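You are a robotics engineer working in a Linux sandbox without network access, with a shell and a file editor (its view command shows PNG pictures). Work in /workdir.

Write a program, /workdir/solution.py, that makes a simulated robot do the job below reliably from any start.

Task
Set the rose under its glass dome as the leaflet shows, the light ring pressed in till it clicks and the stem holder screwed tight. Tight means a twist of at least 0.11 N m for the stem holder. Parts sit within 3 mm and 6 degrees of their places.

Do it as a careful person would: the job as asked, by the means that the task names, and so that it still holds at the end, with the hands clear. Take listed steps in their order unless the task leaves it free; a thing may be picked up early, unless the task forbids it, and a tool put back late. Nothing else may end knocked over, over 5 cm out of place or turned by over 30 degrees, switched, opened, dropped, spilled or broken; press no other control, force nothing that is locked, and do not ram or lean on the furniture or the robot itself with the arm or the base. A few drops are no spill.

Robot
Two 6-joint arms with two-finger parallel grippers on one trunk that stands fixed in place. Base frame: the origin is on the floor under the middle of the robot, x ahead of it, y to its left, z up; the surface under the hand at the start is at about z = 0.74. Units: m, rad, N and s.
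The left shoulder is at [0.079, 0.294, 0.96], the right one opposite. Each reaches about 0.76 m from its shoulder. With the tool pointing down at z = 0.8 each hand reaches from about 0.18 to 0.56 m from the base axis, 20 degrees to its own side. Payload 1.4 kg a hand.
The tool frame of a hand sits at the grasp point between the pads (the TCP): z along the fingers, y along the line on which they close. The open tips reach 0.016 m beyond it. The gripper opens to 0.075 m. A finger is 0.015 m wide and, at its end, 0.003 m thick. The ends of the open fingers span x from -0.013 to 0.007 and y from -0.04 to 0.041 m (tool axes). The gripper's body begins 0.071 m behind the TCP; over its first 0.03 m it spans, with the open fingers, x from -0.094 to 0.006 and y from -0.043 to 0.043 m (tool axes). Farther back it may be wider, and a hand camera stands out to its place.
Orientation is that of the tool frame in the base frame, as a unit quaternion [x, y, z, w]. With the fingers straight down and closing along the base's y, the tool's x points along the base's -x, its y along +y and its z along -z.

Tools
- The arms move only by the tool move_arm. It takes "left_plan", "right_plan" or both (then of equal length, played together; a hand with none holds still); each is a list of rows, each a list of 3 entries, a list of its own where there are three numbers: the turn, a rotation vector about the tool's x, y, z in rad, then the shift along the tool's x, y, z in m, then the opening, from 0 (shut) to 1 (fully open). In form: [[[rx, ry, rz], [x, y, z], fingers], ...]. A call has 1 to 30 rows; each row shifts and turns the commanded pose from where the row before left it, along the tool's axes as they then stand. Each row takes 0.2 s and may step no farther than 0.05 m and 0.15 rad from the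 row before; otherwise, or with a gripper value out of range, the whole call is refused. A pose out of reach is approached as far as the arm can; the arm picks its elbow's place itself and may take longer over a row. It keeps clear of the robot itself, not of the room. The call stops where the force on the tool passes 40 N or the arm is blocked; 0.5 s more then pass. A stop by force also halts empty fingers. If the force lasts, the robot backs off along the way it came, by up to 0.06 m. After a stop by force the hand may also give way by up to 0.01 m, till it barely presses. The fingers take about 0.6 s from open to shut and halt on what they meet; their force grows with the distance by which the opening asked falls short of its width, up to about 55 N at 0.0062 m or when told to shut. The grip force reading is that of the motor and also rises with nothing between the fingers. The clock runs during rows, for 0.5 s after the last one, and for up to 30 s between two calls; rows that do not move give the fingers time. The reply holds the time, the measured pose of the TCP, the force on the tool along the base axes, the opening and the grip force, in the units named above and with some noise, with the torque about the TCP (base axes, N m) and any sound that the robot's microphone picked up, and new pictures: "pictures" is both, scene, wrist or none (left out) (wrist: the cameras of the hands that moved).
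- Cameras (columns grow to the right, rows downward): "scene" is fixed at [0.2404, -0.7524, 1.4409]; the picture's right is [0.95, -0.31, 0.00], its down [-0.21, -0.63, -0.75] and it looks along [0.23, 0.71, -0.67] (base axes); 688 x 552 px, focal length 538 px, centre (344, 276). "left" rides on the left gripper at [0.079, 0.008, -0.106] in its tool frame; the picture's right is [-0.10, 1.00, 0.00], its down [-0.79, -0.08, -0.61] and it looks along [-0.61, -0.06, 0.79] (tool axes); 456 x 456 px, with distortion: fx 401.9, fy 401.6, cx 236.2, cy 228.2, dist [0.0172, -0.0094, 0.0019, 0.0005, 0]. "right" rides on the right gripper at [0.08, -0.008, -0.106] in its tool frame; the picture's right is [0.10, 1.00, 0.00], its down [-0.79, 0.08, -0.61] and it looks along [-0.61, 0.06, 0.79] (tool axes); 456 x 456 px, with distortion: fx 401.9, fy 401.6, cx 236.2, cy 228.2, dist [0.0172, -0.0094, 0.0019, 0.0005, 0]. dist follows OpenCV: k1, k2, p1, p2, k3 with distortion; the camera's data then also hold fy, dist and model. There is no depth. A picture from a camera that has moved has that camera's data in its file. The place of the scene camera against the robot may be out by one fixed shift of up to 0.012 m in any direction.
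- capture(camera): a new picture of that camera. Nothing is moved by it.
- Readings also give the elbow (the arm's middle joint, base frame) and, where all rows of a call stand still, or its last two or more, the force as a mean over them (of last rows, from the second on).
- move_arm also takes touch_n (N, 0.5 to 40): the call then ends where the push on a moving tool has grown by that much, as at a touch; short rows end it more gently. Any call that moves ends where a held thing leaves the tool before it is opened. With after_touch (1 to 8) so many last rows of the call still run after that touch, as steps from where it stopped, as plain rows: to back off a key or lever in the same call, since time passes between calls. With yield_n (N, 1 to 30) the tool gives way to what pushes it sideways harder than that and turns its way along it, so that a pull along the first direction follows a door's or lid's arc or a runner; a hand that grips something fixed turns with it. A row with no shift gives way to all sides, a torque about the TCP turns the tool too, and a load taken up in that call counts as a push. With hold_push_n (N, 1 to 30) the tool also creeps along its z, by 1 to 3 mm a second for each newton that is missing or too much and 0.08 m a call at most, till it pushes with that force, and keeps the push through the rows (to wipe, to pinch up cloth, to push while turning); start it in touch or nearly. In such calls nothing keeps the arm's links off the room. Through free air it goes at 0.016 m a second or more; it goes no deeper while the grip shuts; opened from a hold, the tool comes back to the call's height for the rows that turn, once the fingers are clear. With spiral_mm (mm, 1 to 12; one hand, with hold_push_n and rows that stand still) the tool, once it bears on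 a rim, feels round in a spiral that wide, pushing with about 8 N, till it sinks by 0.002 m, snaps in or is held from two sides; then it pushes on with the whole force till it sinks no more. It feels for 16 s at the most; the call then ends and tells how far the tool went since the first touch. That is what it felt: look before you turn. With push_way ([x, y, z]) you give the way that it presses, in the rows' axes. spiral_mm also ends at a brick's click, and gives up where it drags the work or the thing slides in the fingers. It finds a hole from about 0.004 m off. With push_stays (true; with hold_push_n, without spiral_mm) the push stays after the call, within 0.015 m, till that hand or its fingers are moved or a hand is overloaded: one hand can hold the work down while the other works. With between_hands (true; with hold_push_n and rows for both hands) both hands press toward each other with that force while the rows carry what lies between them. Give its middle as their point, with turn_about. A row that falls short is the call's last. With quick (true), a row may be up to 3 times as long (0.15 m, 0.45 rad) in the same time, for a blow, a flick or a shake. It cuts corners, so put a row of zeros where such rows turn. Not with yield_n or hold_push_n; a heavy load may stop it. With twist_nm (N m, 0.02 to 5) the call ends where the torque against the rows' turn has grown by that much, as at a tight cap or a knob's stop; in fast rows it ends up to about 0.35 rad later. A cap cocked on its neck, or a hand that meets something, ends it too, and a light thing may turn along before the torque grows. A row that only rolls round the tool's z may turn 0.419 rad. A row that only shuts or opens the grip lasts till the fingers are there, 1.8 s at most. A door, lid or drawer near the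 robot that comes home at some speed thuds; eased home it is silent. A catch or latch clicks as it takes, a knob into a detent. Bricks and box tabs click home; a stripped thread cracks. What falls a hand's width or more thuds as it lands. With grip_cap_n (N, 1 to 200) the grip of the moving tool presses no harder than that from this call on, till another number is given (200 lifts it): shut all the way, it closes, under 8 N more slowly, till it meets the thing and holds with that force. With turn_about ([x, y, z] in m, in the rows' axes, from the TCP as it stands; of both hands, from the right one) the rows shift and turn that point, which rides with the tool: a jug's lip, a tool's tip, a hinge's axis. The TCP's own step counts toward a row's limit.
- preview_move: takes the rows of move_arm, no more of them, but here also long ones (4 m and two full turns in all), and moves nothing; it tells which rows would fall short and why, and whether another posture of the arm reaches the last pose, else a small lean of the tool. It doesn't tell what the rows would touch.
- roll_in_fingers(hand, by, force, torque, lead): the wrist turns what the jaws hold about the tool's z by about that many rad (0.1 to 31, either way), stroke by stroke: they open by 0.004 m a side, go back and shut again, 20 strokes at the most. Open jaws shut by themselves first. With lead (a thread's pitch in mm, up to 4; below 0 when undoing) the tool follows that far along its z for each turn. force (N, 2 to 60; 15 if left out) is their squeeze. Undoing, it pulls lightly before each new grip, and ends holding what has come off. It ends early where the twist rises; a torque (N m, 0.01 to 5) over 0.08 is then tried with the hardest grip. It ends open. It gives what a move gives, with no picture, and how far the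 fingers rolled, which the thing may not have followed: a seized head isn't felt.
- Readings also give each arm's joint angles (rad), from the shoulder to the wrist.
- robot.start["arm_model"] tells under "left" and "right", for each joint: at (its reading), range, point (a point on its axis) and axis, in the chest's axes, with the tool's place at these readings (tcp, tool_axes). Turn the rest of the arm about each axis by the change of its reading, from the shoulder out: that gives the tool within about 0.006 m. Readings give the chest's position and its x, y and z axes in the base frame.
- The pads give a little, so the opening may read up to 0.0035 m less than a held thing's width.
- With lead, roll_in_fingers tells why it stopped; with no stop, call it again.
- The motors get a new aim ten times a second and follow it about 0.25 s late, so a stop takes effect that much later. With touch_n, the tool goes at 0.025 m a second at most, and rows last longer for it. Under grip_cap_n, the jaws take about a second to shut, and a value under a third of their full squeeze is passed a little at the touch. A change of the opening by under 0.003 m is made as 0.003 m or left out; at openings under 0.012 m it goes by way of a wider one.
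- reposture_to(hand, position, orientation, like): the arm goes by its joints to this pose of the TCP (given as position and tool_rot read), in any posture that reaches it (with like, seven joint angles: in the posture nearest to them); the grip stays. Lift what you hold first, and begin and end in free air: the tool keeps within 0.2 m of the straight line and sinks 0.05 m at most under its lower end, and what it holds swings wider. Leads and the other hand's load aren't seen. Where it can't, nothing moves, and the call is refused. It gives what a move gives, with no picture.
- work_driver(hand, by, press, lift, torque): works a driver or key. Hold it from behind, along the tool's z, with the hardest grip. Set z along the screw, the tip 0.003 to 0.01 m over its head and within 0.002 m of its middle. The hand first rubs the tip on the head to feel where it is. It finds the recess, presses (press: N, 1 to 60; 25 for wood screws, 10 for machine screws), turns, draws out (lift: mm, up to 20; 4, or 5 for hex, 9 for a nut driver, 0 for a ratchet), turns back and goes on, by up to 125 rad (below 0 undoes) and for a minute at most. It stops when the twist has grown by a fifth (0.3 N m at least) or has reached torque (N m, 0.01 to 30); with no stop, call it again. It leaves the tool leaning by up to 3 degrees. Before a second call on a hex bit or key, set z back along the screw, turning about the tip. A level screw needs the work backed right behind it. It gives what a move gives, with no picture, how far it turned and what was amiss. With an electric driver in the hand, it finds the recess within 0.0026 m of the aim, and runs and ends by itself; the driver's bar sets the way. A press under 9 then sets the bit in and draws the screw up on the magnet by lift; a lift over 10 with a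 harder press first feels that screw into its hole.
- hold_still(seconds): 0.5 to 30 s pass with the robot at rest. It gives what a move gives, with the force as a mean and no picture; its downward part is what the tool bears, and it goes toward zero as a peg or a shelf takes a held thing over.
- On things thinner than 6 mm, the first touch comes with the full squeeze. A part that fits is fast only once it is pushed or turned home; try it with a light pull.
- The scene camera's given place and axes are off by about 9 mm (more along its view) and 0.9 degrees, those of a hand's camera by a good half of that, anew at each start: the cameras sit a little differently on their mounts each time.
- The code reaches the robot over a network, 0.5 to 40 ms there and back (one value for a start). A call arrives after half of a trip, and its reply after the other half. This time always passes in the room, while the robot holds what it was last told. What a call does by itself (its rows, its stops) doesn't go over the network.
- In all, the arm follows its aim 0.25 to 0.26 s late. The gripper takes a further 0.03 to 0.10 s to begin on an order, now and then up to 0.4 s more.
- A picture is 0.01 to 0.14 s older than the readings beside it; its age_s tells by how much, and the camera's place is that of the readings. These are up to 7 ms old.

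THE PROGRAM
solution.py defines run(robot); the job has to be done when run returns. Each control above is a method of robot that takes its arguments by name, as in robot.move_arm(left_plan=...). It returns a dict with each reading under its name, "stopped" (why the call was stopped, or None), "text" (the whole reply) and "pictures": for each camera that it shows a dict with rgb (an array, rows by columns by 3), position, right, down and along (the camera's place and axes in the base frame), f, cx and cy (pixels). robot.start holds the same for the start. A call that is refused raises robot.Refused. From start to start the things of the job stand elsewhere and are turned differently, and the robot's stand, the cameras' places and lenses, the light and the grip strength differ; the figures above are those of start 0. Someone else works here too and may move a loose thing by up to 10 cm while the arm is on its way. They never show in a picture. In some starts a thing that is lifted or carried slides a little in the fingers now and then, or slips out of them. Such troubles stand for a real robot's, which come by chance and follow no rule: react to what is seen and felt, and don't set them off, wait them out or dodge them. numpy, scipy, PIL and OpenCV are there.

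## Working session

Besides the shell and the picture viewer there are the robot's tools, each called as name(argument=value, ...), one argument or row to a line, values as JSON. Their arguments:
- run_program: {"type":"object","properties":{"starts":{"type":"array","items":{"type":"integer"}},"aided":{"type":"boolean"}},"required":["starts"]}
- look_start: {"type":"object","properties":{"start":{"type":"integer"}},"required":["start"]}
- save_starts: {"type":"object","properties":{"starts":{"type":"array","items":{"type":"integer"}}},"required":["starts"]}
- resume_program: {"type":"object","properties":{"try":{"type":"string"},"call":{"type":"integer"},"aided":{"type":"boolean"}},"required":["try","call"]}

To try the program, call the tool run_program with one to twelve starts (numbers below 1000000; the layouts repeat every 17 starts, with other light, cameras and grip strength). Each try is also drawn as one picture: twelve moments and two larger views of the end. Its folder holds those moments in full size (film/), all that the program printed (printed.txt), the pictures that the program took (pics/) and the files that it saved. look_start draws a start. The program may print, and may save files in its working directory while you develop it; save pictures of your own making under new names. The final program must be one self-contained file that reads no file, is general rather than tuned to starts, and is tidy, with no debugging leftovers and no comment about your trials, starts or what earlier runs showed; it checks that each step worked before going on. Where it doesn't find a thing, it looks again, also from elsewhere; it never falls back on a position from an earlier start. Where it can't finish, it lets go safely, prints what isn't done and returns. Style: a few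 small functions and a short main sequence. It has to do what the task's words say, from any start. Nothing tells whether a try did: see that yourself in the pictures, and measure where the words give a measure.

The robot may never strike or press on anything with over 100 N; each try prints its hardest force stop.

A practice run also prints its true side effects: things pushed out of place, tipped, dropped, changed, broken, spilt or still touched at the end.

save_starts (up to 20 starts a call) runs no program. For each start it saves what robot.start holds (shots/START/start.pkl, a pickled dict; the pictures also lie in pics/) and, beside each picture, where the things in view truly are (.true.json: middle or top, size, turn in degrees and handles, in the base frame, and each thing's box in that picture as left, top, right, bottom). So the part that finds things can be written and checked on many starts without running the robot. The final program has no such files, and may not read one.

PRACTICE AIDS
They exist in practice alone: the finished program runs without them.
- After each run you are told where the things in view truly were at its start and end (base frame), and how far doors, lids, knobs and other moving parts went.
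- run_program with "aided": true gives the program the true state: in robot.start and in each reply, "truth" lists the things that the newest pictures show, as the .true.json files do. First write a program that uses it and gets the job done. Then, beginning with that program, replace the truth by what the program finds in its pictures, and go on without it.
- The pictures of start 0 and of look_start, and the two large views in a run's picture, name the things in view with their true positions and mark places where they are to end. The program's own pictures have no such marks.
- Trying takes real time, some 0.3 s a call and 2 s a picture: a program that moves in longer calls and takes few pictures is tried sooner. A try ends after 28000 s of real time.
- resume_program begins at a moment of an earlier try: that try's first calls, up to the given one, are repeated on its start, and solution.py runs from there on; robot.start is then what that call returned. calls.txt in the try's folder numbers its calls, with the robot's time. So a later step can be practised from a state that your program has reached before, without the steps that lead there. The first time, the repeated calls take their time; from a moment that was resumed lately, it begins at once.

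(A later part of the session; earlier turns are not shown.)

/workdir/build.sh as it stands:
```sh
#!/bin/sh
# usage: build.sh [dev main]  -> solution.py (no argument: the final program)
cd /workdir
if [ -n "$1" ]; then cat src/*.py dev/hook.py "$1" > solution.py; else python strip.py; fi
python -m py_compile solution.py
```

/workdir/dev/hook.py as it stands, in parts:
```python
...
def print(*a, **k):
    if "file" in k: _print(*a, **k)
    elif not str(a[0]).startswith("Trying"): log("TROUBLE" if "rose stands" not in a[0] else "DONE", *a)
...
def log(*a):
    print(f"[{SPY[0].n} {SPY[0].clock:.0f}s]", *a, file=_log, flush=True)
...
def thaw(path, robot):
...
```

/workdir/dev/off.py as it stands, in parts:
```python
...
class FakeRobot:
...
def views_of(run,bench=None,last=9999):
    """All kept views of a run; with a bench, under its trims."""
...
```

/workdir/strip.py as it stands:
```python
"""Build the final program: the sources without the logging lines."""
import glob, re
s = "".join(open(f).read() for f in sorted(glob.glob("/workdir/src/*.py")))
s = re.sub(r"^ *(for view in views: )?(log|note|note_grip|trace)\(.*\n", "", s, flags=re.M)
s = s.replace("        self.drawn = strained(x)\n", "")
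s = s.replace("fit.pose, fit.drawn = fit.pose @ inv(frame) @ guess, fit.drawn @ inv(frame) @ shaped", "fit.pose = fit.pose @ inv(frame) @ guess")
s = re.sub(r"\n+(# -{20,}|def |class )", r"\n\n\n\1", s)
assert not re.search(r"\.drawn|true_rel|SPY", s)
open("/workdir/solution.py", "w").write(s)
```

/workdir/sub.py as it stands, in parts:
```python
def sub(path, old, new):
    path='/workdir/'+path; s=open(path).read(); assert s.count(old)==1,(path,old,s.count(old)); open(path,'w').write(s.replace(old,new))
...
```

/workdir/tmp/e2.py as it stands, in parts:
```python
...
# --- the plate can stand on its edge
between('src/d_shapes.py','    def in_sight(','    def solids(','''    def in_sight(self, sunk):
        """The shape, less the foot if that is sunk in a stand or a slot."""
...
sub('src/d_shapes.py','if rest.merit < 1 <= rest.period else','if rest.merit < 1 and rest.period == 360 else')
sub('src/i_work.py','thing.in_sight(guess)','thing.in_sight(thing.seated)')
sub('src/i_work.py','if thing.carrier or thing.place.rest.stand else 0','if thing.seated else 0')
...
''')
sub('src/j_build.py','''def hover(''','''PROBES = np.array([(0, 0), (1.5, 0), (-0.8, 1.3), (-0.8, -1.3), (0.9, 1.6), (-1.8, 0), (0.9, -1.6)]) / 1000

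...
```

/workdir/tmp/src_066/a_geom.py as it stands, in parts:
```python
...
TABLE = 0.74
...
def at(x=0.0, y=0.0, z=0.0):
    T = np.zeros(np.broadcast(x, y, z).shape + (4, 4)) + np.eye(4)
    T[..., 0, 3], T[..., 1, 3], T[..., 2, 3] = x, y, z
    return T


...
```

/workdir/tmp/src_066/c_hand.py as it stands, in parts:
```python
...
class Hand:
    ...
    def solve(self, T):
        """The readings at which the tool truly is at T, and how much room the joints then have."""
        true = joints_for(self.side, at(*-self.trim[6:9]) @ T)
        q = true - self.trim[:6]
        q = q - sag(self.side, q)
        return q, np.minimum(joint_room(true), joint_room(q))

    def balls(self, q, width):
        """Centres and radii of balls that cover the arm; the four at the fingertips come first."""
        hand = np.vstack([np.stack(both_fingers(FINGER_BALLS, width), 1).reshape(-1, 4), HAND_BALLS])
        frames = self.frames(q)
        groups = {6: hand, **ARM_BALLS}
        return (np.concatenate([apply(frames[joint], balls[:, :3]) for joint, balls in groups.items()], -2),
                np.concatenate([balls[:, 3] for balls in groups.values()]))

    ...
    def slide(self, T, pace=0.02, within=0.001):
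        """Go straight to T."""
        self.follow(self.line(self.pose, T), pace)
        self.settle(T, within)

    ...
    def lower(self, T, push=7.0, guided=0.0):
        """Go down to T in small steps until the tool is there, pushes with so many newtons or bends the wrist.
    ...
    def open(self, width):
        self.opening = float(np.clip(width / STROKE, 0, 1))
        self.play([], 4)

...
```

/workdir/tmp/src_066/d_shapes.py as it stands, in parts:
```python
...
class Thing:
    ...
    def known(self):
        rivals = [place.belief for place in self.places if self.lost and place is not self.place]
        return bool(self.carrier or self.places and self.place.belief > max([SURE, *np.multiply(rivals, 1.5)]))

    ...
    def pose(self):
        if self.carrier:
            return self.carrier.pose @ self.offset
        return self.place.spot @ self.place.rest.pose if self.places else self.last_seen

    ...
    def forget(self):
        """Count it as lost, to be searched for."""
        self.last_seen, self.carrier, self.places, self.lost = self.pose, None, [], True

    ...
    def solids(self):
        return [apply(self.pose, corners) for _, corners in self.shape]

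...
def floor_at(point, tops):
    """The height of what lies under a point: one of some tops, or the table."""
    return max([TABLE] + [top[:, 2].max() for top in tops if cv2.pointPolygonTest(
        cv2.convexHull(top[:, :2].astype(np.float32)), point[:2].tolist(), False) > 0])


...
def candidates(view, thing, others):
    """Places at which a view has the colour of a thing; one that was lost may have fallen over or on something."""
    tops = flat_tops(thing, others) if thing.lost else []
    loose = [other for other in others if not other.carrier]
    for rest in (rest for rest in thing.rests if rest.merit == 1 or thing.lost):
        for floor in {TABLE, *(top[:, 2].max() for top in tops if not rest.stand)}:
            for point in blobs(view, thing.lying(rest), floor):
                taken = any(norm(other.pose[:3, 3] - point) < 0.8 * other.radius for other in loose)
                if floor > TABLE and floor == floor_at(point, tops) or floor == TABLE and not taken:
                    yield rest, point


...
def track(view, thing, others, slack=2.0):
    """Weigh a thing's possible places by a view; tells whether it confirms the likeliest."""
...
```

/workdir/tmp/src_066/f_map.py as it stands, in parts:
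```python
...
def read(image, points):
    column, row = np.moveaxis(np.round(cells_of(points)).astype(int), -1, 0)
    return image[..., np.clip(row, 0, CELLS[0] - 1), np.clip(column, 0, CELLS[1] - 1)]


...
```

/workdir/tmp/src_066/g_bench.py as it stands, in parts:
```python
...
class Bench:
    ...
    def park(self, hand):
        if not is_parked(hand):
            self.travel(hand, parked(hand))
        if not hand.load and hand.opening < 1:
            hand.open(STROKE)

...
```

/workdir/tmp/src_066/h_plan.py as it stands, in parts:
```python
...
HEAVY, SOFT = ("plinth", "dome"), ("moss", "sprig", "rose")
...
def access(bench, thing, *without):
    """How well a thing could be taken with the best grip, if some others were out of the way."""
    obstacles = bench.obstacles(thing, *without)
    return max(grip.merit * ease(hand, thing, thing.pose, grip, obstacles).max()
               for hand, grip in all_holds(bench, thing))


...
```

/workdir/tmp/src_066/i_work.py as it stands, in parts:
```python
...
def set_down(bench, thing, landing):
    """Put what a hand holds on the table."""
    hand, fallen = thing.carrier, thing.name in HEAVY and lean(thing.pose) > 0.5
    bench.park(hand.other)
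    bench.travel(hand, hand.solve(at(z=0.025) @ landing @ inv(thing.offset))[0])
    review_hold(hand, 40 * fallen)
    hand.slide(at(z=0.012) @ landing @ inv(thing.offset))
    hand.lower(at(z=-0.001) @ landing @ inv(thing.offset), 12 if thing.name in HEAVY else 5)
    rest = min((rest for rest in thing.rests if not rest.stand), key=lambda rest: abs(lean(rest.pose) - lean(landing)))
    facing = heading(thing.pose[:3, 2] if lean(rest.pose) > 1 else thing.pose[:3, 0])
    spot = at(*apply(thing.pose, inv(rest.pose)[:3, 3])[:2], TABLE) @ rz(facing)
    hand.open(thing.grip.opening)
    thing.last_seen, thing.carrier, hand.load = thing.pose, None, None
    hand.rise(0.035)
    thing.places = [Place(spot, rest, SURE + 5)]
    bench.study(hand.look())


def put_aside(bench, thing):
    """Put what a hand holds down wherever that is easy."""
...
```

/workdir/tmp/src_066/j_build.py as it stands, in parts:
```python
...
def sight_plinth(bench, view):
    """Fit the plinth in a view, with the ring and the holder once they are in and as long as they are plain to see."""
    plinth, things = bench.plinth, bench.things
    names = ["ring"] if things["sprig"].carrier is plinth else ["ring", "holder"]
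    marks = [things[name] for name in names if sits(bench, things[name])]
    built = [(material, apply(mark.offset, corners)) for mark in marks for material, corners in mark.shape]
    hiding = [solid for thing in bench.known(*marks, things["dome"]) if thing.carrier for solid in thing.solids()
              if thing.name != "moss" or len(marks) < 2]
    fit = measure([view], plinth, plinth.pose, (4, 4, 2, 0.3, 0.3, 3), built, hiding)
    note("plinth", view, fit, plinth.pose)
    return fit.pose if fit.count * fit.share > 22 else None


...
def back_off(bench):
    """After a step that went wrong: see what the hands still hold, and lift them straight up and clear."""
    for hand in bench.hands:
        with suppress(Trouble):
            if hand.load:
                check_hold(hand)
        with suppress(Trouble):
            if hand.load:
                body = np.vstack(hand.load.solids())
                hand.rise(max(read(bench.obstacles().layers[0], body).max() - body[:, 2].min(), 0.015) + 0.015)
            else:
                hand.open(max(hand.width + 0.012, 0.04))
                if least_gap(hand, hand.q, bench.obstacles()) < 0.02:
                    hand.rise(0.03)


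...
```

```bash
cd /workdir; cat > tmp/q2.py <<'E'
import glob,re,numpy as np
out=[];N=0;low=0
for f in sorted(glob.glob('runs/05[5-9]*/log.txt')+glob.glob('runs/0[67]*/log.txt')+glob.glob('runs/052*/log.txt')):
    t=open(f,errors='replace').read().replace('np.float64','').replace('array','')
    cur=None
    for l in t.splitlines():
        w=re.sub(r"[][(),']",' ',l).split()
        if len(w)>4 and w[2]=='plan': cur=w[3]+' '+w[4][0]
        if len(w)>12 and w[4]=='plinth:':
            d=np.linalg.norm([float(x) for x in w[5:7]]); n=int(w[11][2:]); s=float(w[12][2:]); N+=1
            if n*s>22 and s<0.3:
                low+=1
                if d>4.5: out.append(f"{f.split('/')[1]} {w[0]} {cur} cam={w[3]} d={d:.1f} n={n} s={s}")
print(N,low,len(out)); print('\n'.join(out))
E
python tmp/q2.py
cat > tmp/q3.py <<'E'
exec(open("dev/off.py").read())
note=log=trace=lambda *a,**k:None
import re
for f in sorted(glob.glob('/workdir/runs/071_start573/f*_sprig.pkl')): print(f[-15:],end=' ')
E
python tmp/q3.py; ./r 071_start573 900 999 150 | grep -v " plinth:" | head -30; sed -n '/^def note(/,/^def /p' dev/hook.py
```

```text
2174 6 3
071_start573 1077 sprig l cam=l d=8.5 n=143 s=0.21
071_start573 1116 sprig l cam=l d=8.2 n=162 s=0.25
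071_start573 1121 sprig l cam=l d=10.7 n=187 s=0.29
f0876_sprig.pkl f0895_sprig.pkl f0899_sprig.pkl f0904_sprig.pkl f0906_sprig.pkl f0952_sprig.pkl f0957_sprig.pkl f0959_sprig.pkl f0993_sprig.pkl f0994_sprig.pkl f0995_sprig.pkl f0999_sprig.pkl f1000_sprig.pkl f1030_sprig.pkl f1031_sprig.pkl f1032_sprig.pkl f1036_sprig.pkl f1037_sprig.pkl f1076_sprig.pkl f1077_sprig.pkl f1078_sprig.pkl f1081_sprig.pkl f1082_sprig.pkl f1115_sprig.pkl f1116_sprig.pkl f1117_sprig.pkl f1121_sprig.pkl f1122_sprig.pkl f1131_sprig.pkl f1144_sprig.pkl f1157_sprig.pkl f1170_sprig.pkl f1178_sprig.pkl 906  v904 l sprig part: 1.7 3.9 0.6 0.6 -0.6 0.6 n=108 s=0.68 w=0.70
906  v906 r sprig part: 1.7 3.9 0.6 0.6 -0.6 0.6 n=108 s=0.68 w=0.70
906  miss -4.3 2.1 36.6 -0.5 2.5 0.7 T:-33 y0 t2 z95-113
918  line 1.19 -0.79 2.15
920  line -0.81 0.37 0.19
922  line -2.94 1.88 -1.96
924  line 0.68 -0.59 1.95
926  line 1.51 -1.14 1.85
928  line 0.17 -0.53 0.67
944  AGAIN stopped in row 1 left hand: the held thing left the tool
947  plan sprig left 12 35.0 0.46 -0.03 True
952  v952 l sprig in hand: 0.5 -0.7 1.7 0.1 0.1 0 n=17 s=0.18 w=0.66
959  v957 l sprig part: -1.1 -0.6 3.5 10.9 -4.8 -0.6 n=70 s=0.59 w=0.52
959  v959 r sprig part: -1.1 -0.6 3.5 10.9 -4.8 -0.6 n=70 s=0.59 w=0.52
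959  miss 3.5 1.2 40.6 -1.9 11.9 -0.8 T:43 y359 t13 z92-122
973  line 0.57 -0.28 0.65
993  v993 l sprig in hand: -0.6 -1.8 2.7 1.5 -0.4 -0.2 n=34 s=0.53 w=0.48
995  v994 l sprig part: -3.3 -1.9 -0.9 4.6 -3.8 2.3 n=72 s=0.69 w=0.51
995  v995 r sprig part: -3.3 -1.9 -0.9 4.6 -3.8 2.3 n=72 s=0.69 w=0.51
995  started 6 -1.3 17.7 0.6 6.7 0.2 T:11 y4 t15 z66-100
def note(what, view, fit, guess):
    d = np.r_[(fit.pose[:3, 3] - guess[:3, 3]) * 1e3, mm(fit.pose @ inv(guess))[3:]].round(1)
    log(f"  v{view.n} {view.hand.name[0]} {what}: {d} n={fit.count} s={fit.share:.2f} w={fit.whole:.2f}")
    pickle.dump((fit.drawn, view.pose), open(f"f{view.n:04d}_{what.split()[0]}.pkl", "wb"))
def note_grip(hand):
```

```bash
cd /workdir; python - <<'E'
from sub import *
sub('src/j_build.py','return fit.pose if fit.count * fit.share > 22 else None','return fit.pose if fit.count * fit.share > 22 and fit.share > 0.3 else None')
sub('src/d_shapes.py','''    loose = [other for other in others if not other.carrier]
''','''    loose = [other for other in others if not other.carrier]
    bodies = [solid for other in loose for solid in other.solids()]
''')
sub('src/d_shapes.py','''                taken = any(norm(other.pose[:3, 3] - point) < 0.8 * other.radius for other in loose)
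''','''                near = any(norm(other.pose[:3, 3] - point) < 0.8 * other.radius for other in loose)
                taken = floor_at(point, bodies) > TABLE if thing.lost else near
''')
sub('src/i_work.py','''    hand.slide(at(z=0.012) @ landing @ inv(thing.offset))
    hand.lower(at(z=-0.001) @ landing @ inv(thing.offset), 12 if thing.name in HEAVY else 5)
''','''    tool = landing @ inv(thing.offset)
    centres, radii = hand.balls(hand.solve(tool)[0], hand.width)
    hand.slide(at(z=0.012 + max(TABLE - (centres[:, 2] - radii).min(), 0)) @ tool)
    hand.lower(at(z=-0.001) @ tool, 12 if thing.name in HEAVY else 5)
''')
sub('src/j_build.py','''    for hand in bench.hands:
        with suppress(Trouble):
            if hand.load:
                put_aside(bench, hand.load)
        with suppress(Trouble):
            bench.park(hand)
''','''    for hand in 2 * bench.hands:
        with suppress(Trouble):
            if hand.load:
                put_aside(bench, hand.load)
        with suppress(Trouble):
            bench.park(hand)
''')
E
cat > tmp/q3.py <<'E'
exec(open("dev/off.py").read())
note=log=trace=lambda *a,**k:None
r=FakeRobot(); b=thaw('/workdir/runs/071_start592/ring.bench',r)
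vs=[v for v in views_of('071_start592',b) if 395<v.n<450]
for name in ('moss','sprig','holder','rose'):
  m=b.things[name]; print(name,m.pose[:3,3]); m.forget()
  for v in vs:
        c=[(rest.merit,p.round(3)) for rest,p in candidates(v,m,b.known(m))]; track(v,m,b.known(m)); print('   ',v.n,len(c),m.known,[(p.spot[:3,3].round(3),p.rest.merit,round(p.belief)) for p in m.places])
        if m.known: print('access',access(b,m)); break
E
python tmp/q3.py
```

```text
moss [0.52 0.32 0.74]
    398 2 True [(array([0.32, 0.2 , 0.74]), 1, 70)]
access 0.9034066587714932
sprig [0.47 0.41 0.74]
    398 0 False []
    400 0 False []
    404 2 False [(array([0.47, 0.4 , 0.74]), 1, 20)]
    407 0 False [(array([0.47, 0.4 , 0.74]), 1, 20)]
    414 0 False [(array([0.47, 0.4 , 0.74]), 1, 20)]
    421 0 False [(array([0.47, 0.4 , 0.74]), 1, 20)]
    426 1 True [(array([0.47, 0.41, 0.74]), 1, 40)]
access 0.9425968975893831
holder [0.59 0.44 0.76]
    398 0 False []
    400 0 False []
    404 2 False []
    407 6 False []
    414 2 False []
    421 4 False []
    426 0 False []
    430 2 False []
    436 0 False []
    443 0 False []
    446 2 False []
    449 3 False []
rose [0.32 0.18 0.76]
    398 0 False []
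    400 3 True [(array([0.27, 0.23, 0.74]), 1, 49)]
access 0.7152156561836529
```

```bash
cd /workdir; cp -r src tmp/src_072; ./build.sh; cp solution.py tmp/final_072.py; wc -l solution.py; grep -n "log(\|note(\|trace(\|true_rel\|pickle\|open(" solution.py | grep -v "hand.open\|self.open\|def open\|\.note(\|def note" ; python -m pyflakes solution.py 2>/dev/null | head
```

```text
2033 solution.py
168:    level = np.log(rgb + 8)
```

run_program(
  starts=[114,115,116,117,118,119,120,121,122,123,124,125],
  aided=false,
)

```text
start 114: the program ran to its end; ended at 1457 s after 1083 calls; force stops 0; side effects: dome rose broken; picture: runs/072_start114/film.png
truly, at the start (base frame, m): marble plinth middle [0.535, -0.045, 0.767], turned -171.0 degrees; moss cushion middle [0.483, 0.209, 0.752], turned -161.0 degrees; leaf sprig middle [0.557, 0.113, 0.747], turned -1.0 degrees; rose head middle [0.384, -0.098, 0.761], turned 10.0 degrees; glass dome middle [0.572, -0.252, 0.822], turned -166.0 degrees; name plate middle [0.443, -0.333, 0.765], turned -94.0 degrees; light ring middle [0.407, 0.1, 0.746], turned -11.0 degrees; stem holder middle [0.553, 0.166, 0.751], turned -134.0 degrees; rose block middle [0.45, -0.195, 0.755], turned -90.0 degrees; plate block middle [0.443, -0.333, 0.75], turned -94.0 degrees
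truly, at the end (base frame, m): marble plinth middle [0.47, -0.049, 0.767], turned -130.0 degrees; moss cushion middle [0.471, -0.049, 0.776], turned -177.0 degrees; leaf sprig middle [0.47, -0.049, 0.806], turned 52.0 degrees; rose head middle [0.468, -0.046, 0.844], turned 108.0 degrees; glass dome middle [0.47, -0.05, 0.843], turned -129.0 degrees; name plate middle [0.428, -0.013, 0.782], turned -130.0 degrees; light ring middle [0.47, -0.049, 0.771], turned -22.0 degrees; stem holder middle [0.47, -0.049, 0.805], turned -6.0 degrees; plate block middle [0.445, -0.333, 0.75], turned -94.0 degrees; copper boiler middle [0.44, -0.545, 0.786], turned -90.0 degrees; rose block middle [0.45, -0.195, 0.755], turned -90.0 degrees; stove sleeve middle [0.42, -0.665, 0.762], turned -90.0 degrees
The rose stands under its dome.

start 115: the program ran to its end; ended at 1503 s after 1182 calls; force stops 0; side effects: none; picture: runs/072_start115/film.png
truly, at the start (base frame, m): marble plinth middle [0.448, -0.035, 0.767], turned 101.0 degrees; moss cushion middle [0.499, 0.115, 0.752], turned -108.0 degrees; leaf sprig middle [0.423, 0.153, 0.747], turned -68.0 degrees; rose head middle [0.301, -0.143, 0.761], turned -179.0 degrees; glass dome middle [0.469, -0.286, 0.822], turned -156.0 degrees; name plate middle [0.297, -0.285, 0.765], turned -101.0 degrees; light ring middle [0.327, 0.194, 0.746], turned -44.0 degrees; stem holder middle [0.311, 0.014, 0.751], turned 54.0 degrees; rose block middle [0.35, -0.195, 0.755], turned -90.0 degrees; plate block middle [0.297, -0.285, 0.75], turned -101.0 degrees; leaflet middle [0.708, -0.248, 0.873], turned -103.0 degrees
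truly, at the end (base frame, m): marble plinth middle [0.404, -0.059, 0.767], turned -169.0 degrees; moss cushion middle [0.404, -0.06, 0.776], turned -112.0 degrees; leaf sprig middle [0.403, -0.058, 0.806], turned 11.0 degrees; rose head middle [0.403, -0.061, 0.844], turned 140.0 degrees; glass dome middle [0.404, -0.059, 0.843], turned -117.0 degrees; name plate middle [0.393, -0.004, 0.782], turned -169.0 degrees; light ring middle [0.404, -0.059, 0.771], turned -77.0 degrees; stem holder middle [0.404, -0.059, 0.805], turned -14.0 degrees; plate block middle [0.298, -0.286, 0.75], turned -100.0 degrees; copper boiler middle [0.34, -0.545, 0.786], turned -90.0 degrees; rose block middle [0.35, -0.195, 0.755], turned -90.0 degrees; onion head middle [0.455, -0.5, 0.77], turned -90.0 degrees; stove sleeve middle [0.32, -0.665, 0.762], turned -90.0 degrees; petal column middle [0.45, -0.6, 0.768], turned -90.0 degrees
Trying again: the right arm fell short
Trying again: the right arm fell short
The rose stands under its dome.

start 116: the program ran to its end; ended at 1483 s after 1151 calls; force stops 0; side effects: none; picture: runs/072_start116/film.png
truly, at the start (base frame, m): marble plinth middle [0.513, 0.151, 0.767], turned 44.0 degrees; moss cushion middle [0.519, 0.311, 0.752], turned 100.0 degrees; leaf sprig middle [0.478, 0.405, 0.747], turned 40.0 degrees; rose head middle [0.311, 0.214, 0.761], turned -156.0 degrees; glass dome middle [0.508, -0.123, 0.822], turned -175.0 degrees; name plate middle [0.399, -0.099, 0.765], turned -115.0 degrees; light ring middle [0.318, 0.377, 0.746], turned -68.0 degrees; stem holder middle [0.613, 0.442, 0.751], turned 18.0 degrees; rose block middle [0.35, 0.005, 0.755], turned -90.0 degrees;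 plate block middle [0.399, -0.099, 0.75], turned -115.0 degrees; copper boiler middle [0.34, -0.345, 0.786], turned -90.0 degrees; onion head middle [0.455, -0.3, 0.77], turned -90.0 degrees
truly, at the end (base frame, m): marble plinth middle [0.428, 0.117, 0.767], turned -34.0 degrees; moss cushion middle [0.429, 0.117, 0.776], turned 66.0 degrees; leaf sprig middle [0.428, 0.117, 0.806], turned -34.0 degrees; rose head middle [0.427, 0.12, 0.844], turned 61.0 degrees; glass dome middle [0.428, 0.118, 0.843], turned -148.0 degrees; name plate middle [0.397, 0.071, 0.782], turned -34.0 degrees; light ring middle [0.428, 0.117, 0.771], turned -117.0 degrees; stem holder middle [0.428, 0.117, 0.805], turned -72.0 degrees; copper boiler middle [0.34, -0.345, 0.786], turned -90.0 degrees; stove sleeve middle [0.32, -0.465, 0.762], turned -90.0 degrees; petal column middle [0.45, -0.4, 0.768], turned -90.0 degrees; onion head middle [0.455, -0.3, 0.77], turned -90.0 degrees; rose water bottle middle [0.315, -0.665, 0.782], turned -90.0 degrees; slate base middle [0.445, -0.595, 0.754], turned -90.0 degrees; plate block middle [0.399, -0.099, 0.75], turned -115.0 degrees
The rose stands under its dome.

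start 117: the program ran to its end; ended at 1568 s after 1174 calls; force stops 0; side effects: none; picture: runs/072_start117/film.png
truly, at the start (base frame, m): marble plinth middle [0.571, -0.101, 0.767], turned 5.0 degrees; moss cushion middle [0.486, 0.168, 0.752], turned 8.0 degrees; leaf sprig middle [0.542, 0.035, 0.747], turned 116.0 degrees; rose head middle [0.307, -0.253, 0.761], turned -76.0 degrees; glass dome middle [0.527, -0.308, 0.822], turned -144.0 degrees; name plate middle [0.407, -0.331, 0.765], turned -83.0 degrees; light ring middle [0.405, -0.083, 0.746], turned 85.0 degrees; stem holder middle [0.418, 0.03, 0.751], turned -36.0 degrees; rose block middle [0.4, -0.195, 0.755], turned -90.0 degrees; plate block middle [0.407, -0.331, 0.75], turned -83.0 degrees; copper boiler middle [0.39, -0.545, 0.786], turned -90.0 degrees; onion head middle [0.505, -0.5, 0.77], turned -90.0 degrees
truly, at the end (base frame, m): marble plinth middle [0.385, 0.132, 0.767], turned -17.0 degrees; moss cushion middle [0.385, 0.132, 0.776], turned -6.0 degrees; leaf sprig middle [0.385, 0.133, 0.806], turned 164.0 degrees; rose head middle [0.385, 0.131, 0.844], turned 109.0 degrees; glass dome middle [0.385, 0.133, 0.843], turned -98.0 degrees; name plate middle [0.369, 0.078, 0.782], turned -17.0 degrees; light ring middle [0.385, 0.132, 0.771], turned 100.0 degrees; stem holder middle [0.385, 0.132, 0.805], turned -45.0 degrees; plate block middle [0.409, -0.332, 0.75], turned -83.0 degrees; copper boiler middle [0.39, -0.545, 0.786], turned -90.0 degrees; rose block middle [0.4, -0.195, 0.755], turned -90.0 degrees; stove sleeve middle [0.37, -0.665, 0.762], turned -90.0 degrees; onion head middle [0.505, -0.5, 0.77], turned -90.0 degrees
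The rose stands under its dome.

start 118: the program ran to its end; ended at 1435 s after 1103 calls; force stops 0; side effects: none; picture: runs/072_start118/film.png
truly, at the start (base frame, m): marble plinth middle [0.551, -0.142, 0.767], turned 143.0 degrees; moss cushion middle [0.329, -0.046, 0.752], turned 36.0 degrees; leaf sprig middle [0.398, 0.148, 0.747], turned -112.0 degrees; rose head middle [0.32, -0.145, 0.761], turned -80.0 degrees; glass dome middle [0.599, -0.363, 0.822], turned -175.0 degrees; name plate middle [0.482, -0.328, 0.765], turned -112.0 degrees; light ring middle [0.454, 0.039, 0.746], turned 107.0 degrees; stem holder middle [0.529, 0.099, 0.751], turned -102.0 degrees; rose block middle [0.4, -0.245, 0.755], turned -90.0 degrees; plate block middle [0.482, -0.328, 0.75], turned -112.0 degrees; copper boiler middle [0.39, -0.595, 0.786], turned -90.0 degrees; onion head middle [0.505, -0.55, 0.77], turned -90.0 degrees
truly, at the end (base frame, m): marble plinth middle [0.473, -0.12, 0.767], turned -118.0 degrees; moss cushion middle [0.472, -0.12, 0.776], turned 5.0 degrees; leaf sprig middle [0.472, -0.12, 0.806], turned -120.0 degrees; rose head middle [0.473, -0.123, 0.844], turned -9.0 degrees; glass dome middle [0.473, -0.12, 0.843], turned -143.0 degrees; name plate middle [0.423, -0.094, 0.782], turned -118.0 degrees; light ring middle [0.473, -0.12, 0.771], turned 78.0 degrees; stem holder middle [0.473, -0.12, 0.805], turned -46.0 degrees; rose block middle [0.4, -0.245, 0.755], turned -90.0 degrees; copper boiler middle [0.39, -0.595, 0.786], turned -90.0 degrees; plate block middle [0.484, -0.329, 0.75], turned -112.0 degrees; onion head middle [0.505, -0.55, 0.77], turned -90.0 degrees
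The rose stands under its dome.

start 119: the program ran to its end; ended at 1486 s after 1129 calls; force stops 0; side effects: none; picture: runs/072_start119/film.png
truly, at the start (base frame, m): marble plinth middle [0.549, 0.172, 0.767], turned -1.0 degrees; moss cushion middle [0.33, 0.075, 0.752], turned -122.0 degrees; leaf sprig middle [0.703, 0.024, 0.747], turned 29.0 degrees; rose head middle [0.373, -0.41, 0.761], turned 39.0 degrees; glass dome middle [0.55, -0.227, 0.822], turned -82.0 degrees; name plate middle [0.489, -0.361, 0.765], turned -55.0 degrees; light ring middle [0.354, -0.076, 0.746], turned 141.0 degrees; stem holder middle [0.429, 0.016, 0.751], turned 149.0 degrees; rose block middle [0.4, -0.195, 0.755], turned -90.0 degrees; plate block middle [0.489, -0.361, 0.75], turned -55.0 degrees
truly, at the end (base frame, m): marble plinth middle [0.469, 0.124, 0.767], turned -64.0 degrees; moss cushion middle [0.469, 0.124, 0.776], turned -114.0 degrees; leaf sprig middle [0.469, 0.124, 0.806], turned -64.0 degrees; rose head middle [0.468, 0.126, 0.844], turned 101.0 degrees; glass dome middle [0.469, 0.123, 0.843], turned -56.0 degrees; name plate middle [0.419, 0.1, 0.782], turned -64.0 degrees; light ring middle [0.469, 0.124, 0.771], turned 171.0 degrees; stem holder middle [0.469, 0.124, 0.805], turned 31.0 degrees; copper boiler middle [0.39, -0.545, 0.786], turned -90.0 degrees; rose block middle [0.4, -0.195, 0.755], turned -90.0 degrees; plate block middle [0.489, -0.36, 0.75], turned -55.0 degrees; stove sleeve middle [0.37, -0.665, 0.762], turned -90.0 degrees; onion head middle [0.505, -0.5, 0.77], turned -90.0 degrees
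The rose stands under its dome.

start 120: the program ran to its end; ended at 1704 s after 1288 calls; force stops 0; side effects: none; picture: runs/072_start120/film.png
truly, at the start (base frame, m): marble plinth middle [0.369, -0.117, 0.767], turned 165.0 degrees; moss cushion middle [0.549, -0.124, 0.752], turned -170.0 degrees; leaf sprig middle [0.574, -0.048, 0.747], turned -25.0 degrees; rose head middle [0.622, -0.276, 0.761], turned 80.0 degrees; glass dome middle [0.509, -0.284, 0.822], turned -85.0 degrees; name plate middle [0.514, -0.418, 0.765], turned -91.0 degrees; light ring middle [0.351, 0.072, 0.746], turned 137.0 degrees; stem holder middle [0.447, 0.038, 0.751], turned -113.0 degrees; rose block middle [0.4, -0.245, 0.755], turned -90.0 degrees; plate block middle [0.514, -0.418, 0.75], turned -91.0 degrees; onion head middle [0.505, -0.55, 0.77], turned -90.0 degrees
truly, at the end (base frame, m): marble plinth middle [0.425, -0.082, 0.767], turned -90.0 degrees; moss cushion middle [0.425, -0.082, 0.776], turned -164.0 degrees; leaf sprig middle [0.425, -0.081, 0.806], turned -90.0 degrees; rose head middle [0.424, -0.082, 0.844], turned 64.0 degrees; glass dome middle [0.424, -0.082, 0.843], turned -54.0 degrees; name plate middle [0.368, -0.083, 0.782], turned -90.0 degrees; light ring middle [0.425, -0.082, 0.771], turned 104.0 degrees; stem holder middle [0.425, -0.082, 0.805], turned 20.0 degrees; rose block middle [0.4, -0.245, 0.755], turned -90.0 degrees; copper boiler middle [0.39, -0.595, 0.786], turned -90.0 degrees; plate block middle [0.516, -0.418, 0.75], turned -91.0 degrees; onion head middle [0.505, -0.55, 0.77], turned -90.0 degrees
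Trying again: the ring is not where it was seen
The rose stands under its dome.

start 121: the program ran to its end; ended at 2784 s after 1721 calls; force stops 0; side effects: none; picture: runs/072_start121/film.png
truly, at the start (base frame, m): marble plinth middle [0.475, -0.01, 0.767], turned -169.0 degrees; moss cushion middle [0.576, 0.12, 0.752], turned 46.0 degrees; leaf sprig middle [0.321, -0.043, 0.747], turned 179.0 degrees; rose head middle [0.257, -0.131, 0.761], turned -137.0 degrees; glass dome middle [0.493, -0.265, 0.822], turned -68.0 degrees; name plate middle [0.282, -0.292, 0.765], turned -80.0 degrees; light ring middle [0.348, 0.132, 0.746], turned 41.0 degrees; stem holder middle [0.588, 0.192, 0.751], turned -32.0 degrees; rose block middle [0.35, -0.195, 0.755], turned -90.0 degrees; plate block middle [0.282, -0.292, 0.75], turned -80.0 degrees; leaflet middle [0.678, -0.19, 0.873], turned -93.0 degrees
truly, at the end (base frame, m): marble plinth middle [0.446, 0.049, 0.767], turned -168.0 degrees; moss cushion middle [0.446, 0.048, 0.776], turned 30.0 degrees; leaf sprig middle [0.446, 0.05, 0.806], turned -167.0 degrees; rose head middle [0.449, 0.049, 0.844], turned -58.0 degrees; glass dome middle [0.446, 0.048, 0.843], turned -33.0 degrees; name plate middle [0.434, 0.104, 0.782], turned -168.0 degrees; light ring middle [0.446, 0.049, 0.771], turned 22.0 degrees; stem holder middle [0.446, 0.049, 0.805], turned -165.0 degrees; plate block middle [0.283, -0.292, 0.75], turned -79.0 degrees; copper boiler middle [0.34, -0.545, 0.786], turned -90.0 degrees; rose block middle [0.35, -0.195, 0.755], turned -90.0 degrees; onion head middle [0.455, -0.5, 0.77], turned -90.0 degrees; petal column middle [0.45, -0.6, 0.768], turned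 -90.0 degrees
Trying again: stopped in row 6 (left hand): the held thing left the tool; the commanded pose is now the measured one
Trying again: the ring is nowhere to be seen
Trying again: the ring is nowhere to be seen
Trying again: out of the left arm's reach
Trying again: stopped in row 11 (left hand): the held thing left the tool; the commanded pose is now the measured one
Trying again: stopped in row 7 (left hand): the held thing left the tool; the commanded pose is now the measured one
Trying again: the left arm fell short
Trying again: stopped in row 5 (left hand): the held thing left the tool; the commanded pose is now the measured one
Trying again: the plate is not where it should be
The rose stands under its dome.

start 122: the program ran to its end; ended at 2319 s after 1695 calls; force stops 0; side effects: none; picture: runs/072_start122/film.png
truly, at the start (base frame, m): marble plinth middle [0.495, 0.104, 0.767], turned 143.0 degrees; moss cushion middle [0.638, 0.248, 0.752], turned -58.0 degrees; leaf sprig middle [0.503, 0.287, 0.747], turned -142.0 degrees; rose head middle [0.304, -0.126, 0.761], turned 91.0 degrees; glass dome middle [0.52, -0.247, 0.822], turned 80.0 degrees; name plate middle [0.524, -0.123, 0.765], turned -67.0 degrees; light ring middle [0.387, 0.262, 0.746], turned 91.0 degrees; stem holder middle [0.713, 0.231, 0.751], turned -67.0 degrees; copper boiler middle [0.39, -0.395, 0.786], turned -90.0 degrees; stove sleeve middle [0.37, -0.515, 0.762], turned -90.0 degrees; petal column middle [0.5, -0.45, 0.768], turned -90.0 degrees; onion head middle [0.505, -0.35, 0.77], turned -90.0 degrees; slate base middle [0.495, -0.645, 0.754], turned -90.0 degrees; plate block middle [0.524, -0.123, 0.75], turned -67.0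 degrees
truly, at the end (base frame, m): marble plinth middle [0.438, 0.092, 0.767], turned -113.0 degrees; moss cushion middle [0.438, 0.092, 0.776], turned -77.0 degrees; leaf sprig middle [0.437, 0.092, 0.806], turned -114.0 degrees; rose head middle [0.435, 0.092, 0.844], turned 119.0 degrees; glass dome middle [0.439, 0.092, 0.843], turned -177.0 degrees; name plate middle [0.437, -0.257, 0.741], turned -180.0 degrees; light ring middle [0.438, 0.092, 0.771], turned 64.0 degrees; stem holder middle [0.438, 0.092, 0.805], turned -116.0 degrees; copper boiler middle [0.39, -0.395, 0.786], turned -90.0 degrees; stove sleeve middle [0.37, -0.515, 0.762], turned -90.0 degrees; petal column middle [0.5, -0.45, 0.768], turned -90.0 degrees; onion head middle [0.505, -0.35, 0.77], turned -90.0 degrees
Trying again: stopped in row 1 (left hand): the held thing left the tool; the commanded pose is now the measured one
Trying again: stopped in row 7 (left hand): the held thing left the tool; the commanded pose is now the measured one
Trying again: out of the left arm's reach
Trying again: stopped in row 8 (left hand): the held thing left the tool; the commanded pose is now the measured one
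Trying again: stopped in row 5 (left hand): the held thing left the tool; the commanded pose is now the measured one
Trying again: out of the left arm's reach
Trying again: stopped in row 1 (left hand): the held thing left the tool; the commanded pose is now the measured one
Trying again: stopped in row 4 (left hand): the held thing left the tool; the commanded pose is now the measured one
Trying again: out of the left arm's reach
Trying again: stopped in row 10 (right hand): the held thing left the tool; the commanded pose is now the measured one
Trying again: the dome is not where it was seen
Trying again: the plate is not where it was seen
Trying again: stopped in row 1 (right hand): the held thing left the tool; the commanded pose is now the measured one
Trying again: the plate is not where it was seen
Trying again: the plate is not where it was seen
Trying again: the plate is not where it was seen
Trying again: the plate is not where it was seen
Trying again: the plate is not where it was seen
Trying again: the plate is not where it was seen
Trying again: the plate is not where it was seen
Trying again: the plate is not where it was seen
Trying again: the plate is not where it was seen
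Trying again: the plate is not where it was seen
Giving up: the plate could not be put in its place
Not done: plate

start 123: the program ran to its end; ended at 1916 s after 1491 calls; force stops 0; side effects: none; picture: runs/072_start123/film.png
truly, at the start (base frame, m): marble plinth middle [0.497, 0.023, 0.767], turned -89.0 degrees; moss cushion middle [0.267, 0.04, 0.752], turned -88.0 degrees; leaf sprig middle [0.369, 0.083, 0.747], turned -55.0 degrees; rose head middle [0.341, 0.198, 0.761], turned 80.0 degrees; glass dome middle [0.53, -0.14, 0.822], turned 85.0 degrees; name plate middle [0.351, -0.202, 0.765], turned -67.0 degrees; light ring middle [0.635, 0.196, 0.746], turned -49.0 degrees; stem holder middle [0.456, 0.182, 0.751], turned -148.0 degrees; rose block middle [0.35, -0.095, 0.755], turned -90.0 degrees; plate block middle [0.351, -0.202, 0.75], turned -67.0 degrees; onion head middle [0.455, -0.4, 0.77], turned -90.0 degrees; copper boiler middle [0.34, -0.445, 0.786], turned -90.0 degrees; leaflet middle [0.733, -0.117, 0.873], turned -89.0 degrees
truly, at the end (base frame, m): marble plinth middle [0.451, -0.015, 0.767], turned -99.0 degrees; moss cushion middle [0.451, -0.016, 0.776], turned -146.0 degrees; leaf sprig middle [0.451, -0.016, 0.806], turned -97.0 degrees; rose head middle [0.451, -0.013, 0.844], turned 39.0 degrees; glass dome middle [0.451, -0.016, 0.843], turned 103.0 degrees; name plate middle [0.396, -0.006, 0.782], turned -99.0 degrees; light ring middle [0.451, -0.015, 0.771], turned -99.0 degrees; stem holder middle [0.451, -0.015, 0.805], turned -154.0 degrees; copper boiler middle [0.34, -0.445, 0.786], turned -90.0 degrees; stove sleeve middle [0.32, -0.565, 0.762], turned -90.0 degrees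; plate block middle [0.353, -0.202, 0.75], turned -67.0 degrees; onion head middle [0.455, -0.4, 0.77], turned -90.0 degrees; petal column middle [0.45, -0.5, 0.768], turned -90.0 degrees; rose block middle [0.35, -0.095, 0.755], turned -90.0 degrees
Trying again: stopped in row 8 (left hand): the held thing left the tool; the commanded pose is now the measured one
Trying again: stopped in row 9 (left hand): the held thing left the tool; the commanded pose is now the measured one
The rose stands under its dome.

start 124: the program ran to its end; ended at 686 s after 579 calls; force stops 0; side effects: none; picture: runs/072_start124/film.png
truly, at the start (base frame, m): marble plinth middle [0.471, -0.032, 0.767], turned -175.0 degrees; moss cushion middle [0.499, 0.167, 0.752], turned 12.0 degrees; leaf sprig middle [0.362, 0.098, 0.747], turned -111.0 degrees; rose head middle [0.258, -0.305, 0.761], turned 22.0 degrees; glass dome middle [0.475, -0.189, 0.822], turned -128.0 degrees; light ring middle [0.607, 0.144, 0.746], turned -107.0 degrees; stem holder middle [0.356, -0.067, 0.751], turned 20.0 degrees; rose block middle [0.3, -0.195, 0.755], turned -90.0 degrees; plate block middle [0.407, -0.352, 0.75], turned -79.0 degrees; leaflet middle [0.692, -0.135, 0.873], turned -94.0 degrees
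truly, at the end (base frame, m): marble plinth middle [0.435, 0.015, 0.767], turned -100.0 degrees; moss cushion middle [0.499, 0.167, 0.752], turned 12.0 degrees; rose head middle [0.258, -0.305, 0.761], turned 22.0 degrees; glass dome middle [0.475, -0.189, 0.822], turned -128.0 degrees; name plate middle [0.407, -0.352, 0.765], turned -79.0 degrees; light ring middle [0.435, 0.015, 0.772], turned -49.0 degrees; stem holder middle [0.356, -0.067, 0.751], turned 20.0 degrees; copper boiler middle [0.29, -0.545, 0.786], turned -90.0 degrees; rose block middle [0.3, -0.195, 0.755], turned -90.0 degrees; plate block middle [0.407, -0.352, 0.75], turned -79.0 degrees; onion head middle [0.405, -0.5, 0.77], turned -90.0 degrees; stove sleeve middle [0.27, -0.665, 0.762], turned -90.0 degrees; petal column middle [0.4, -0.6, 0.768], turned -90.0 degrees
Trying again: the left arm fell short
Trying again: the left arm fell short
Trying again: the left arm fell short
Trying again: stopped in row 2 (left hand): the held thing left the tool; the commanded pose is now the measured one
Trying again: the left arm fell short
Trying again: the left arm fell short
Trying again: the left arm fell short
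Trying again: out of the left arm's reach
Trying again: out of the left arm's reach
Trying again: out of the left arm's reach
Trying again: out of the left arm's reach
Trying again: out of the left arm's reach
Giving up: the ring could not be put in its place
Not done: ring, moss, holder, sprig, rose, dome, plate

start 125: the program ran to its end; ended at 1561 s after 1161 calls; force stops 0; side effects: none; picture: runs/072_start125/film.png
truly, at the start (base frame, m): marble plinth middle [0.39, 0.2, 0.767], turned -16.0 degrees; moss cushion middle [0.53, 0.358, 0.752], turned -129.0 degrees; leaf sprig middle [0.555, 0.268, 0.747], turned -159.0 degrees; rose head middle [0.603, 0.064, 0.761], turned 39.0 degrees; glass dome middle [0.585, -0.171, 0.822], turned 98.0 degrees; name plate middle [0.37, -0.165, 0.765], turned -69.0 degrees; light ring middle [0.604, 0.172, 0.746], turned 49.0 degrees; stem holder middle [0.414, 0.377, 0.751], turned -8.0 degrees; rose block middle [0.4, -0.045, 0.755], turned -90.0 degrees; plate block middle [0.37, -0.165, 0.75], turned -69.0 degrees; onion head middle [0.505, -0.35, 0.77], turned -90.0 degrees
truly, at the end (base frame, m): marble plinth middle [0.454, 0.09, 0.767], turned -32.0 degrees; moss cushion middle [0.454, 0.09, 0.776], turned -171.0 degrees; leaf sprig middle [0.454, 0.091, 0.806], turned 149.0 degrees; rose head middle [0.452, 0.091, 0.844], turned 82.0 degrees; glass dome middle [0.453, 0.091, 0.843], turned 124.0 degrees; name plate middle [0.424, 0.043, 0.782], turned -32.0 degrees; light ring middle [0.454, 0.09, 0.771], turned 45.0 degrees; stem holder middle [0.454, 0.09, 0.805], turned -77.0 degrees; copper boiler middle [0.39, -0.395, 0.786], turned -90.0 degrees; stove sleeve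 middle [0.37, -0.515, 0.762], turned -90.0 degrees; plate block middle [0.371, -0.165, 0.75], turned -69.0 degrees; petal column middle [0.5, -0.45, 0.768], turned -90.0 degrees; onion head middle [0.505, -0.35, 0.77], turned -90.0 degrees
Trying again: the moss is not where it was seen
The rose stands under its dome.
```

```bash
cd /workdir; ls runs/072_start124; head -c 1500 runs/072_start124/calls.txt; echo; grep -n -i "stop\|short\|reach\|heard\|snap\|click" runs/072_start124/calls.txt | cut -c1-250 | head -40
```

```text
calls.txt
film
film.png
pics
printed.txt
solution.py
1 5.2 s move_arm
2 9.5 s move_arm
3 9.6 s capture
4 12.7 s move_arm
5 12.8 s capture
6 15.5 s move_arm
7 15.6 s capture
8 17.3 s move_arm
9 17.4 s capture
10 20.9 s move_arm
11 20.9 s capture
12 22.9 s move_arm
13 23.0 s capture
14 27.5 s move_arm
15 27.6 s capture
16 29.9 s move_arm
17 30.0 s capture
18 34.7 s move_arm
19 34.8 s capture
20 38.9 s move_arm
21 39.0 s capture
22 45.5 s move_arm
23 48.3 s move_arm
24 48.3 s capture
25 51.9 s move_arm
26 51.9 s capture
27 57.9 s move_arm
28 57.9 s capture
29 63.5 s move_arm
30 63.5 s capture
31 69.5 s move_arm
32 69.5 s capture
33 73.5 s move_arm
34 73.5 s capture
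35 78.5 s move_arm
36 78.5 s capture
37 85.1 s move_arm
38 85.1 s capture
39 92.0 s move_arm
40 95.4 s move_arm
41 97.9 s move_arm
42 98.0 s capture
43 101.2 s move_arm
44 101.2 s capture
45 103.9 s move_arm
46 104.0 s capture
47 105.7 s move_arm
48 105.8 s capture
49 109.3 s move_arm
50 109.4 s capture
51 111.3 s move_arm
52 111.4 s capture
53 115.9 s move_arm
54 116.0 s capture
55 118.3 s move_arm
56 118.4 s capture
57 123.1 s move_arm
58 123.2 s capture
59 127.3 s move_arm
60 127.4 s capture
61 133.9 s move_arm
62 136.7 s move_arm
63 136.7 s capture
64 140.3 s move_arm
65 140.3 s capture
66 147.3 s move_arm
67 150.2 s move_arm
68 150.3 s capture
69 155.2 s move_arm
70 155.3 s capture
71 159.8 s move_arm
72 159.9 s capture
73 166.0 s move_arm
74 166.1 s capture
75 171.8 s move_arm
76 171.8 s capture
77 177.6 s move_arm
78 177.7 s capture
79 197.6 s move_arm
80 197.6 s
```

View /workdir/runs/072_start124/film.png

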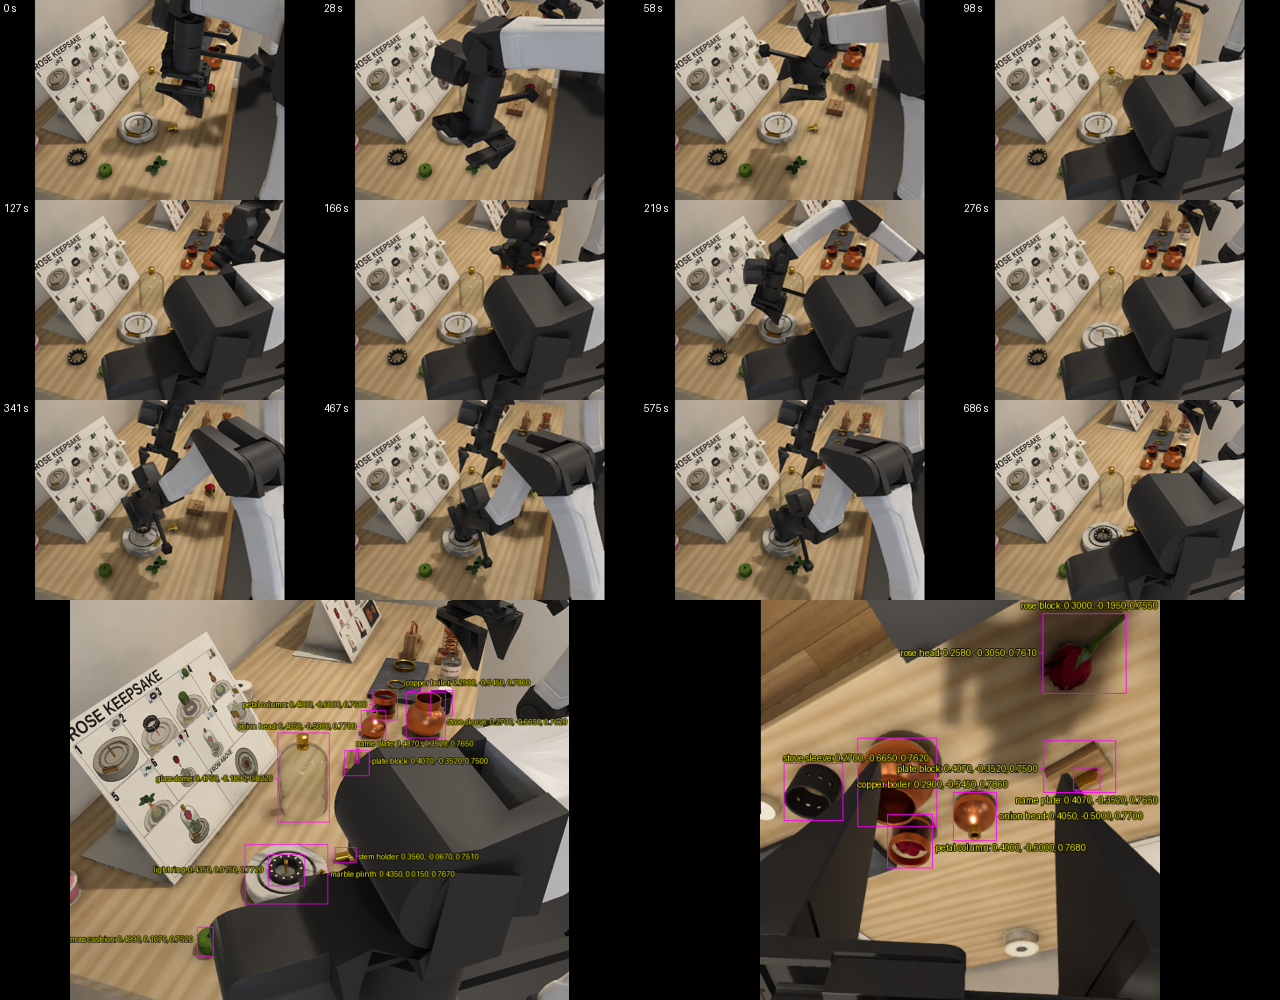

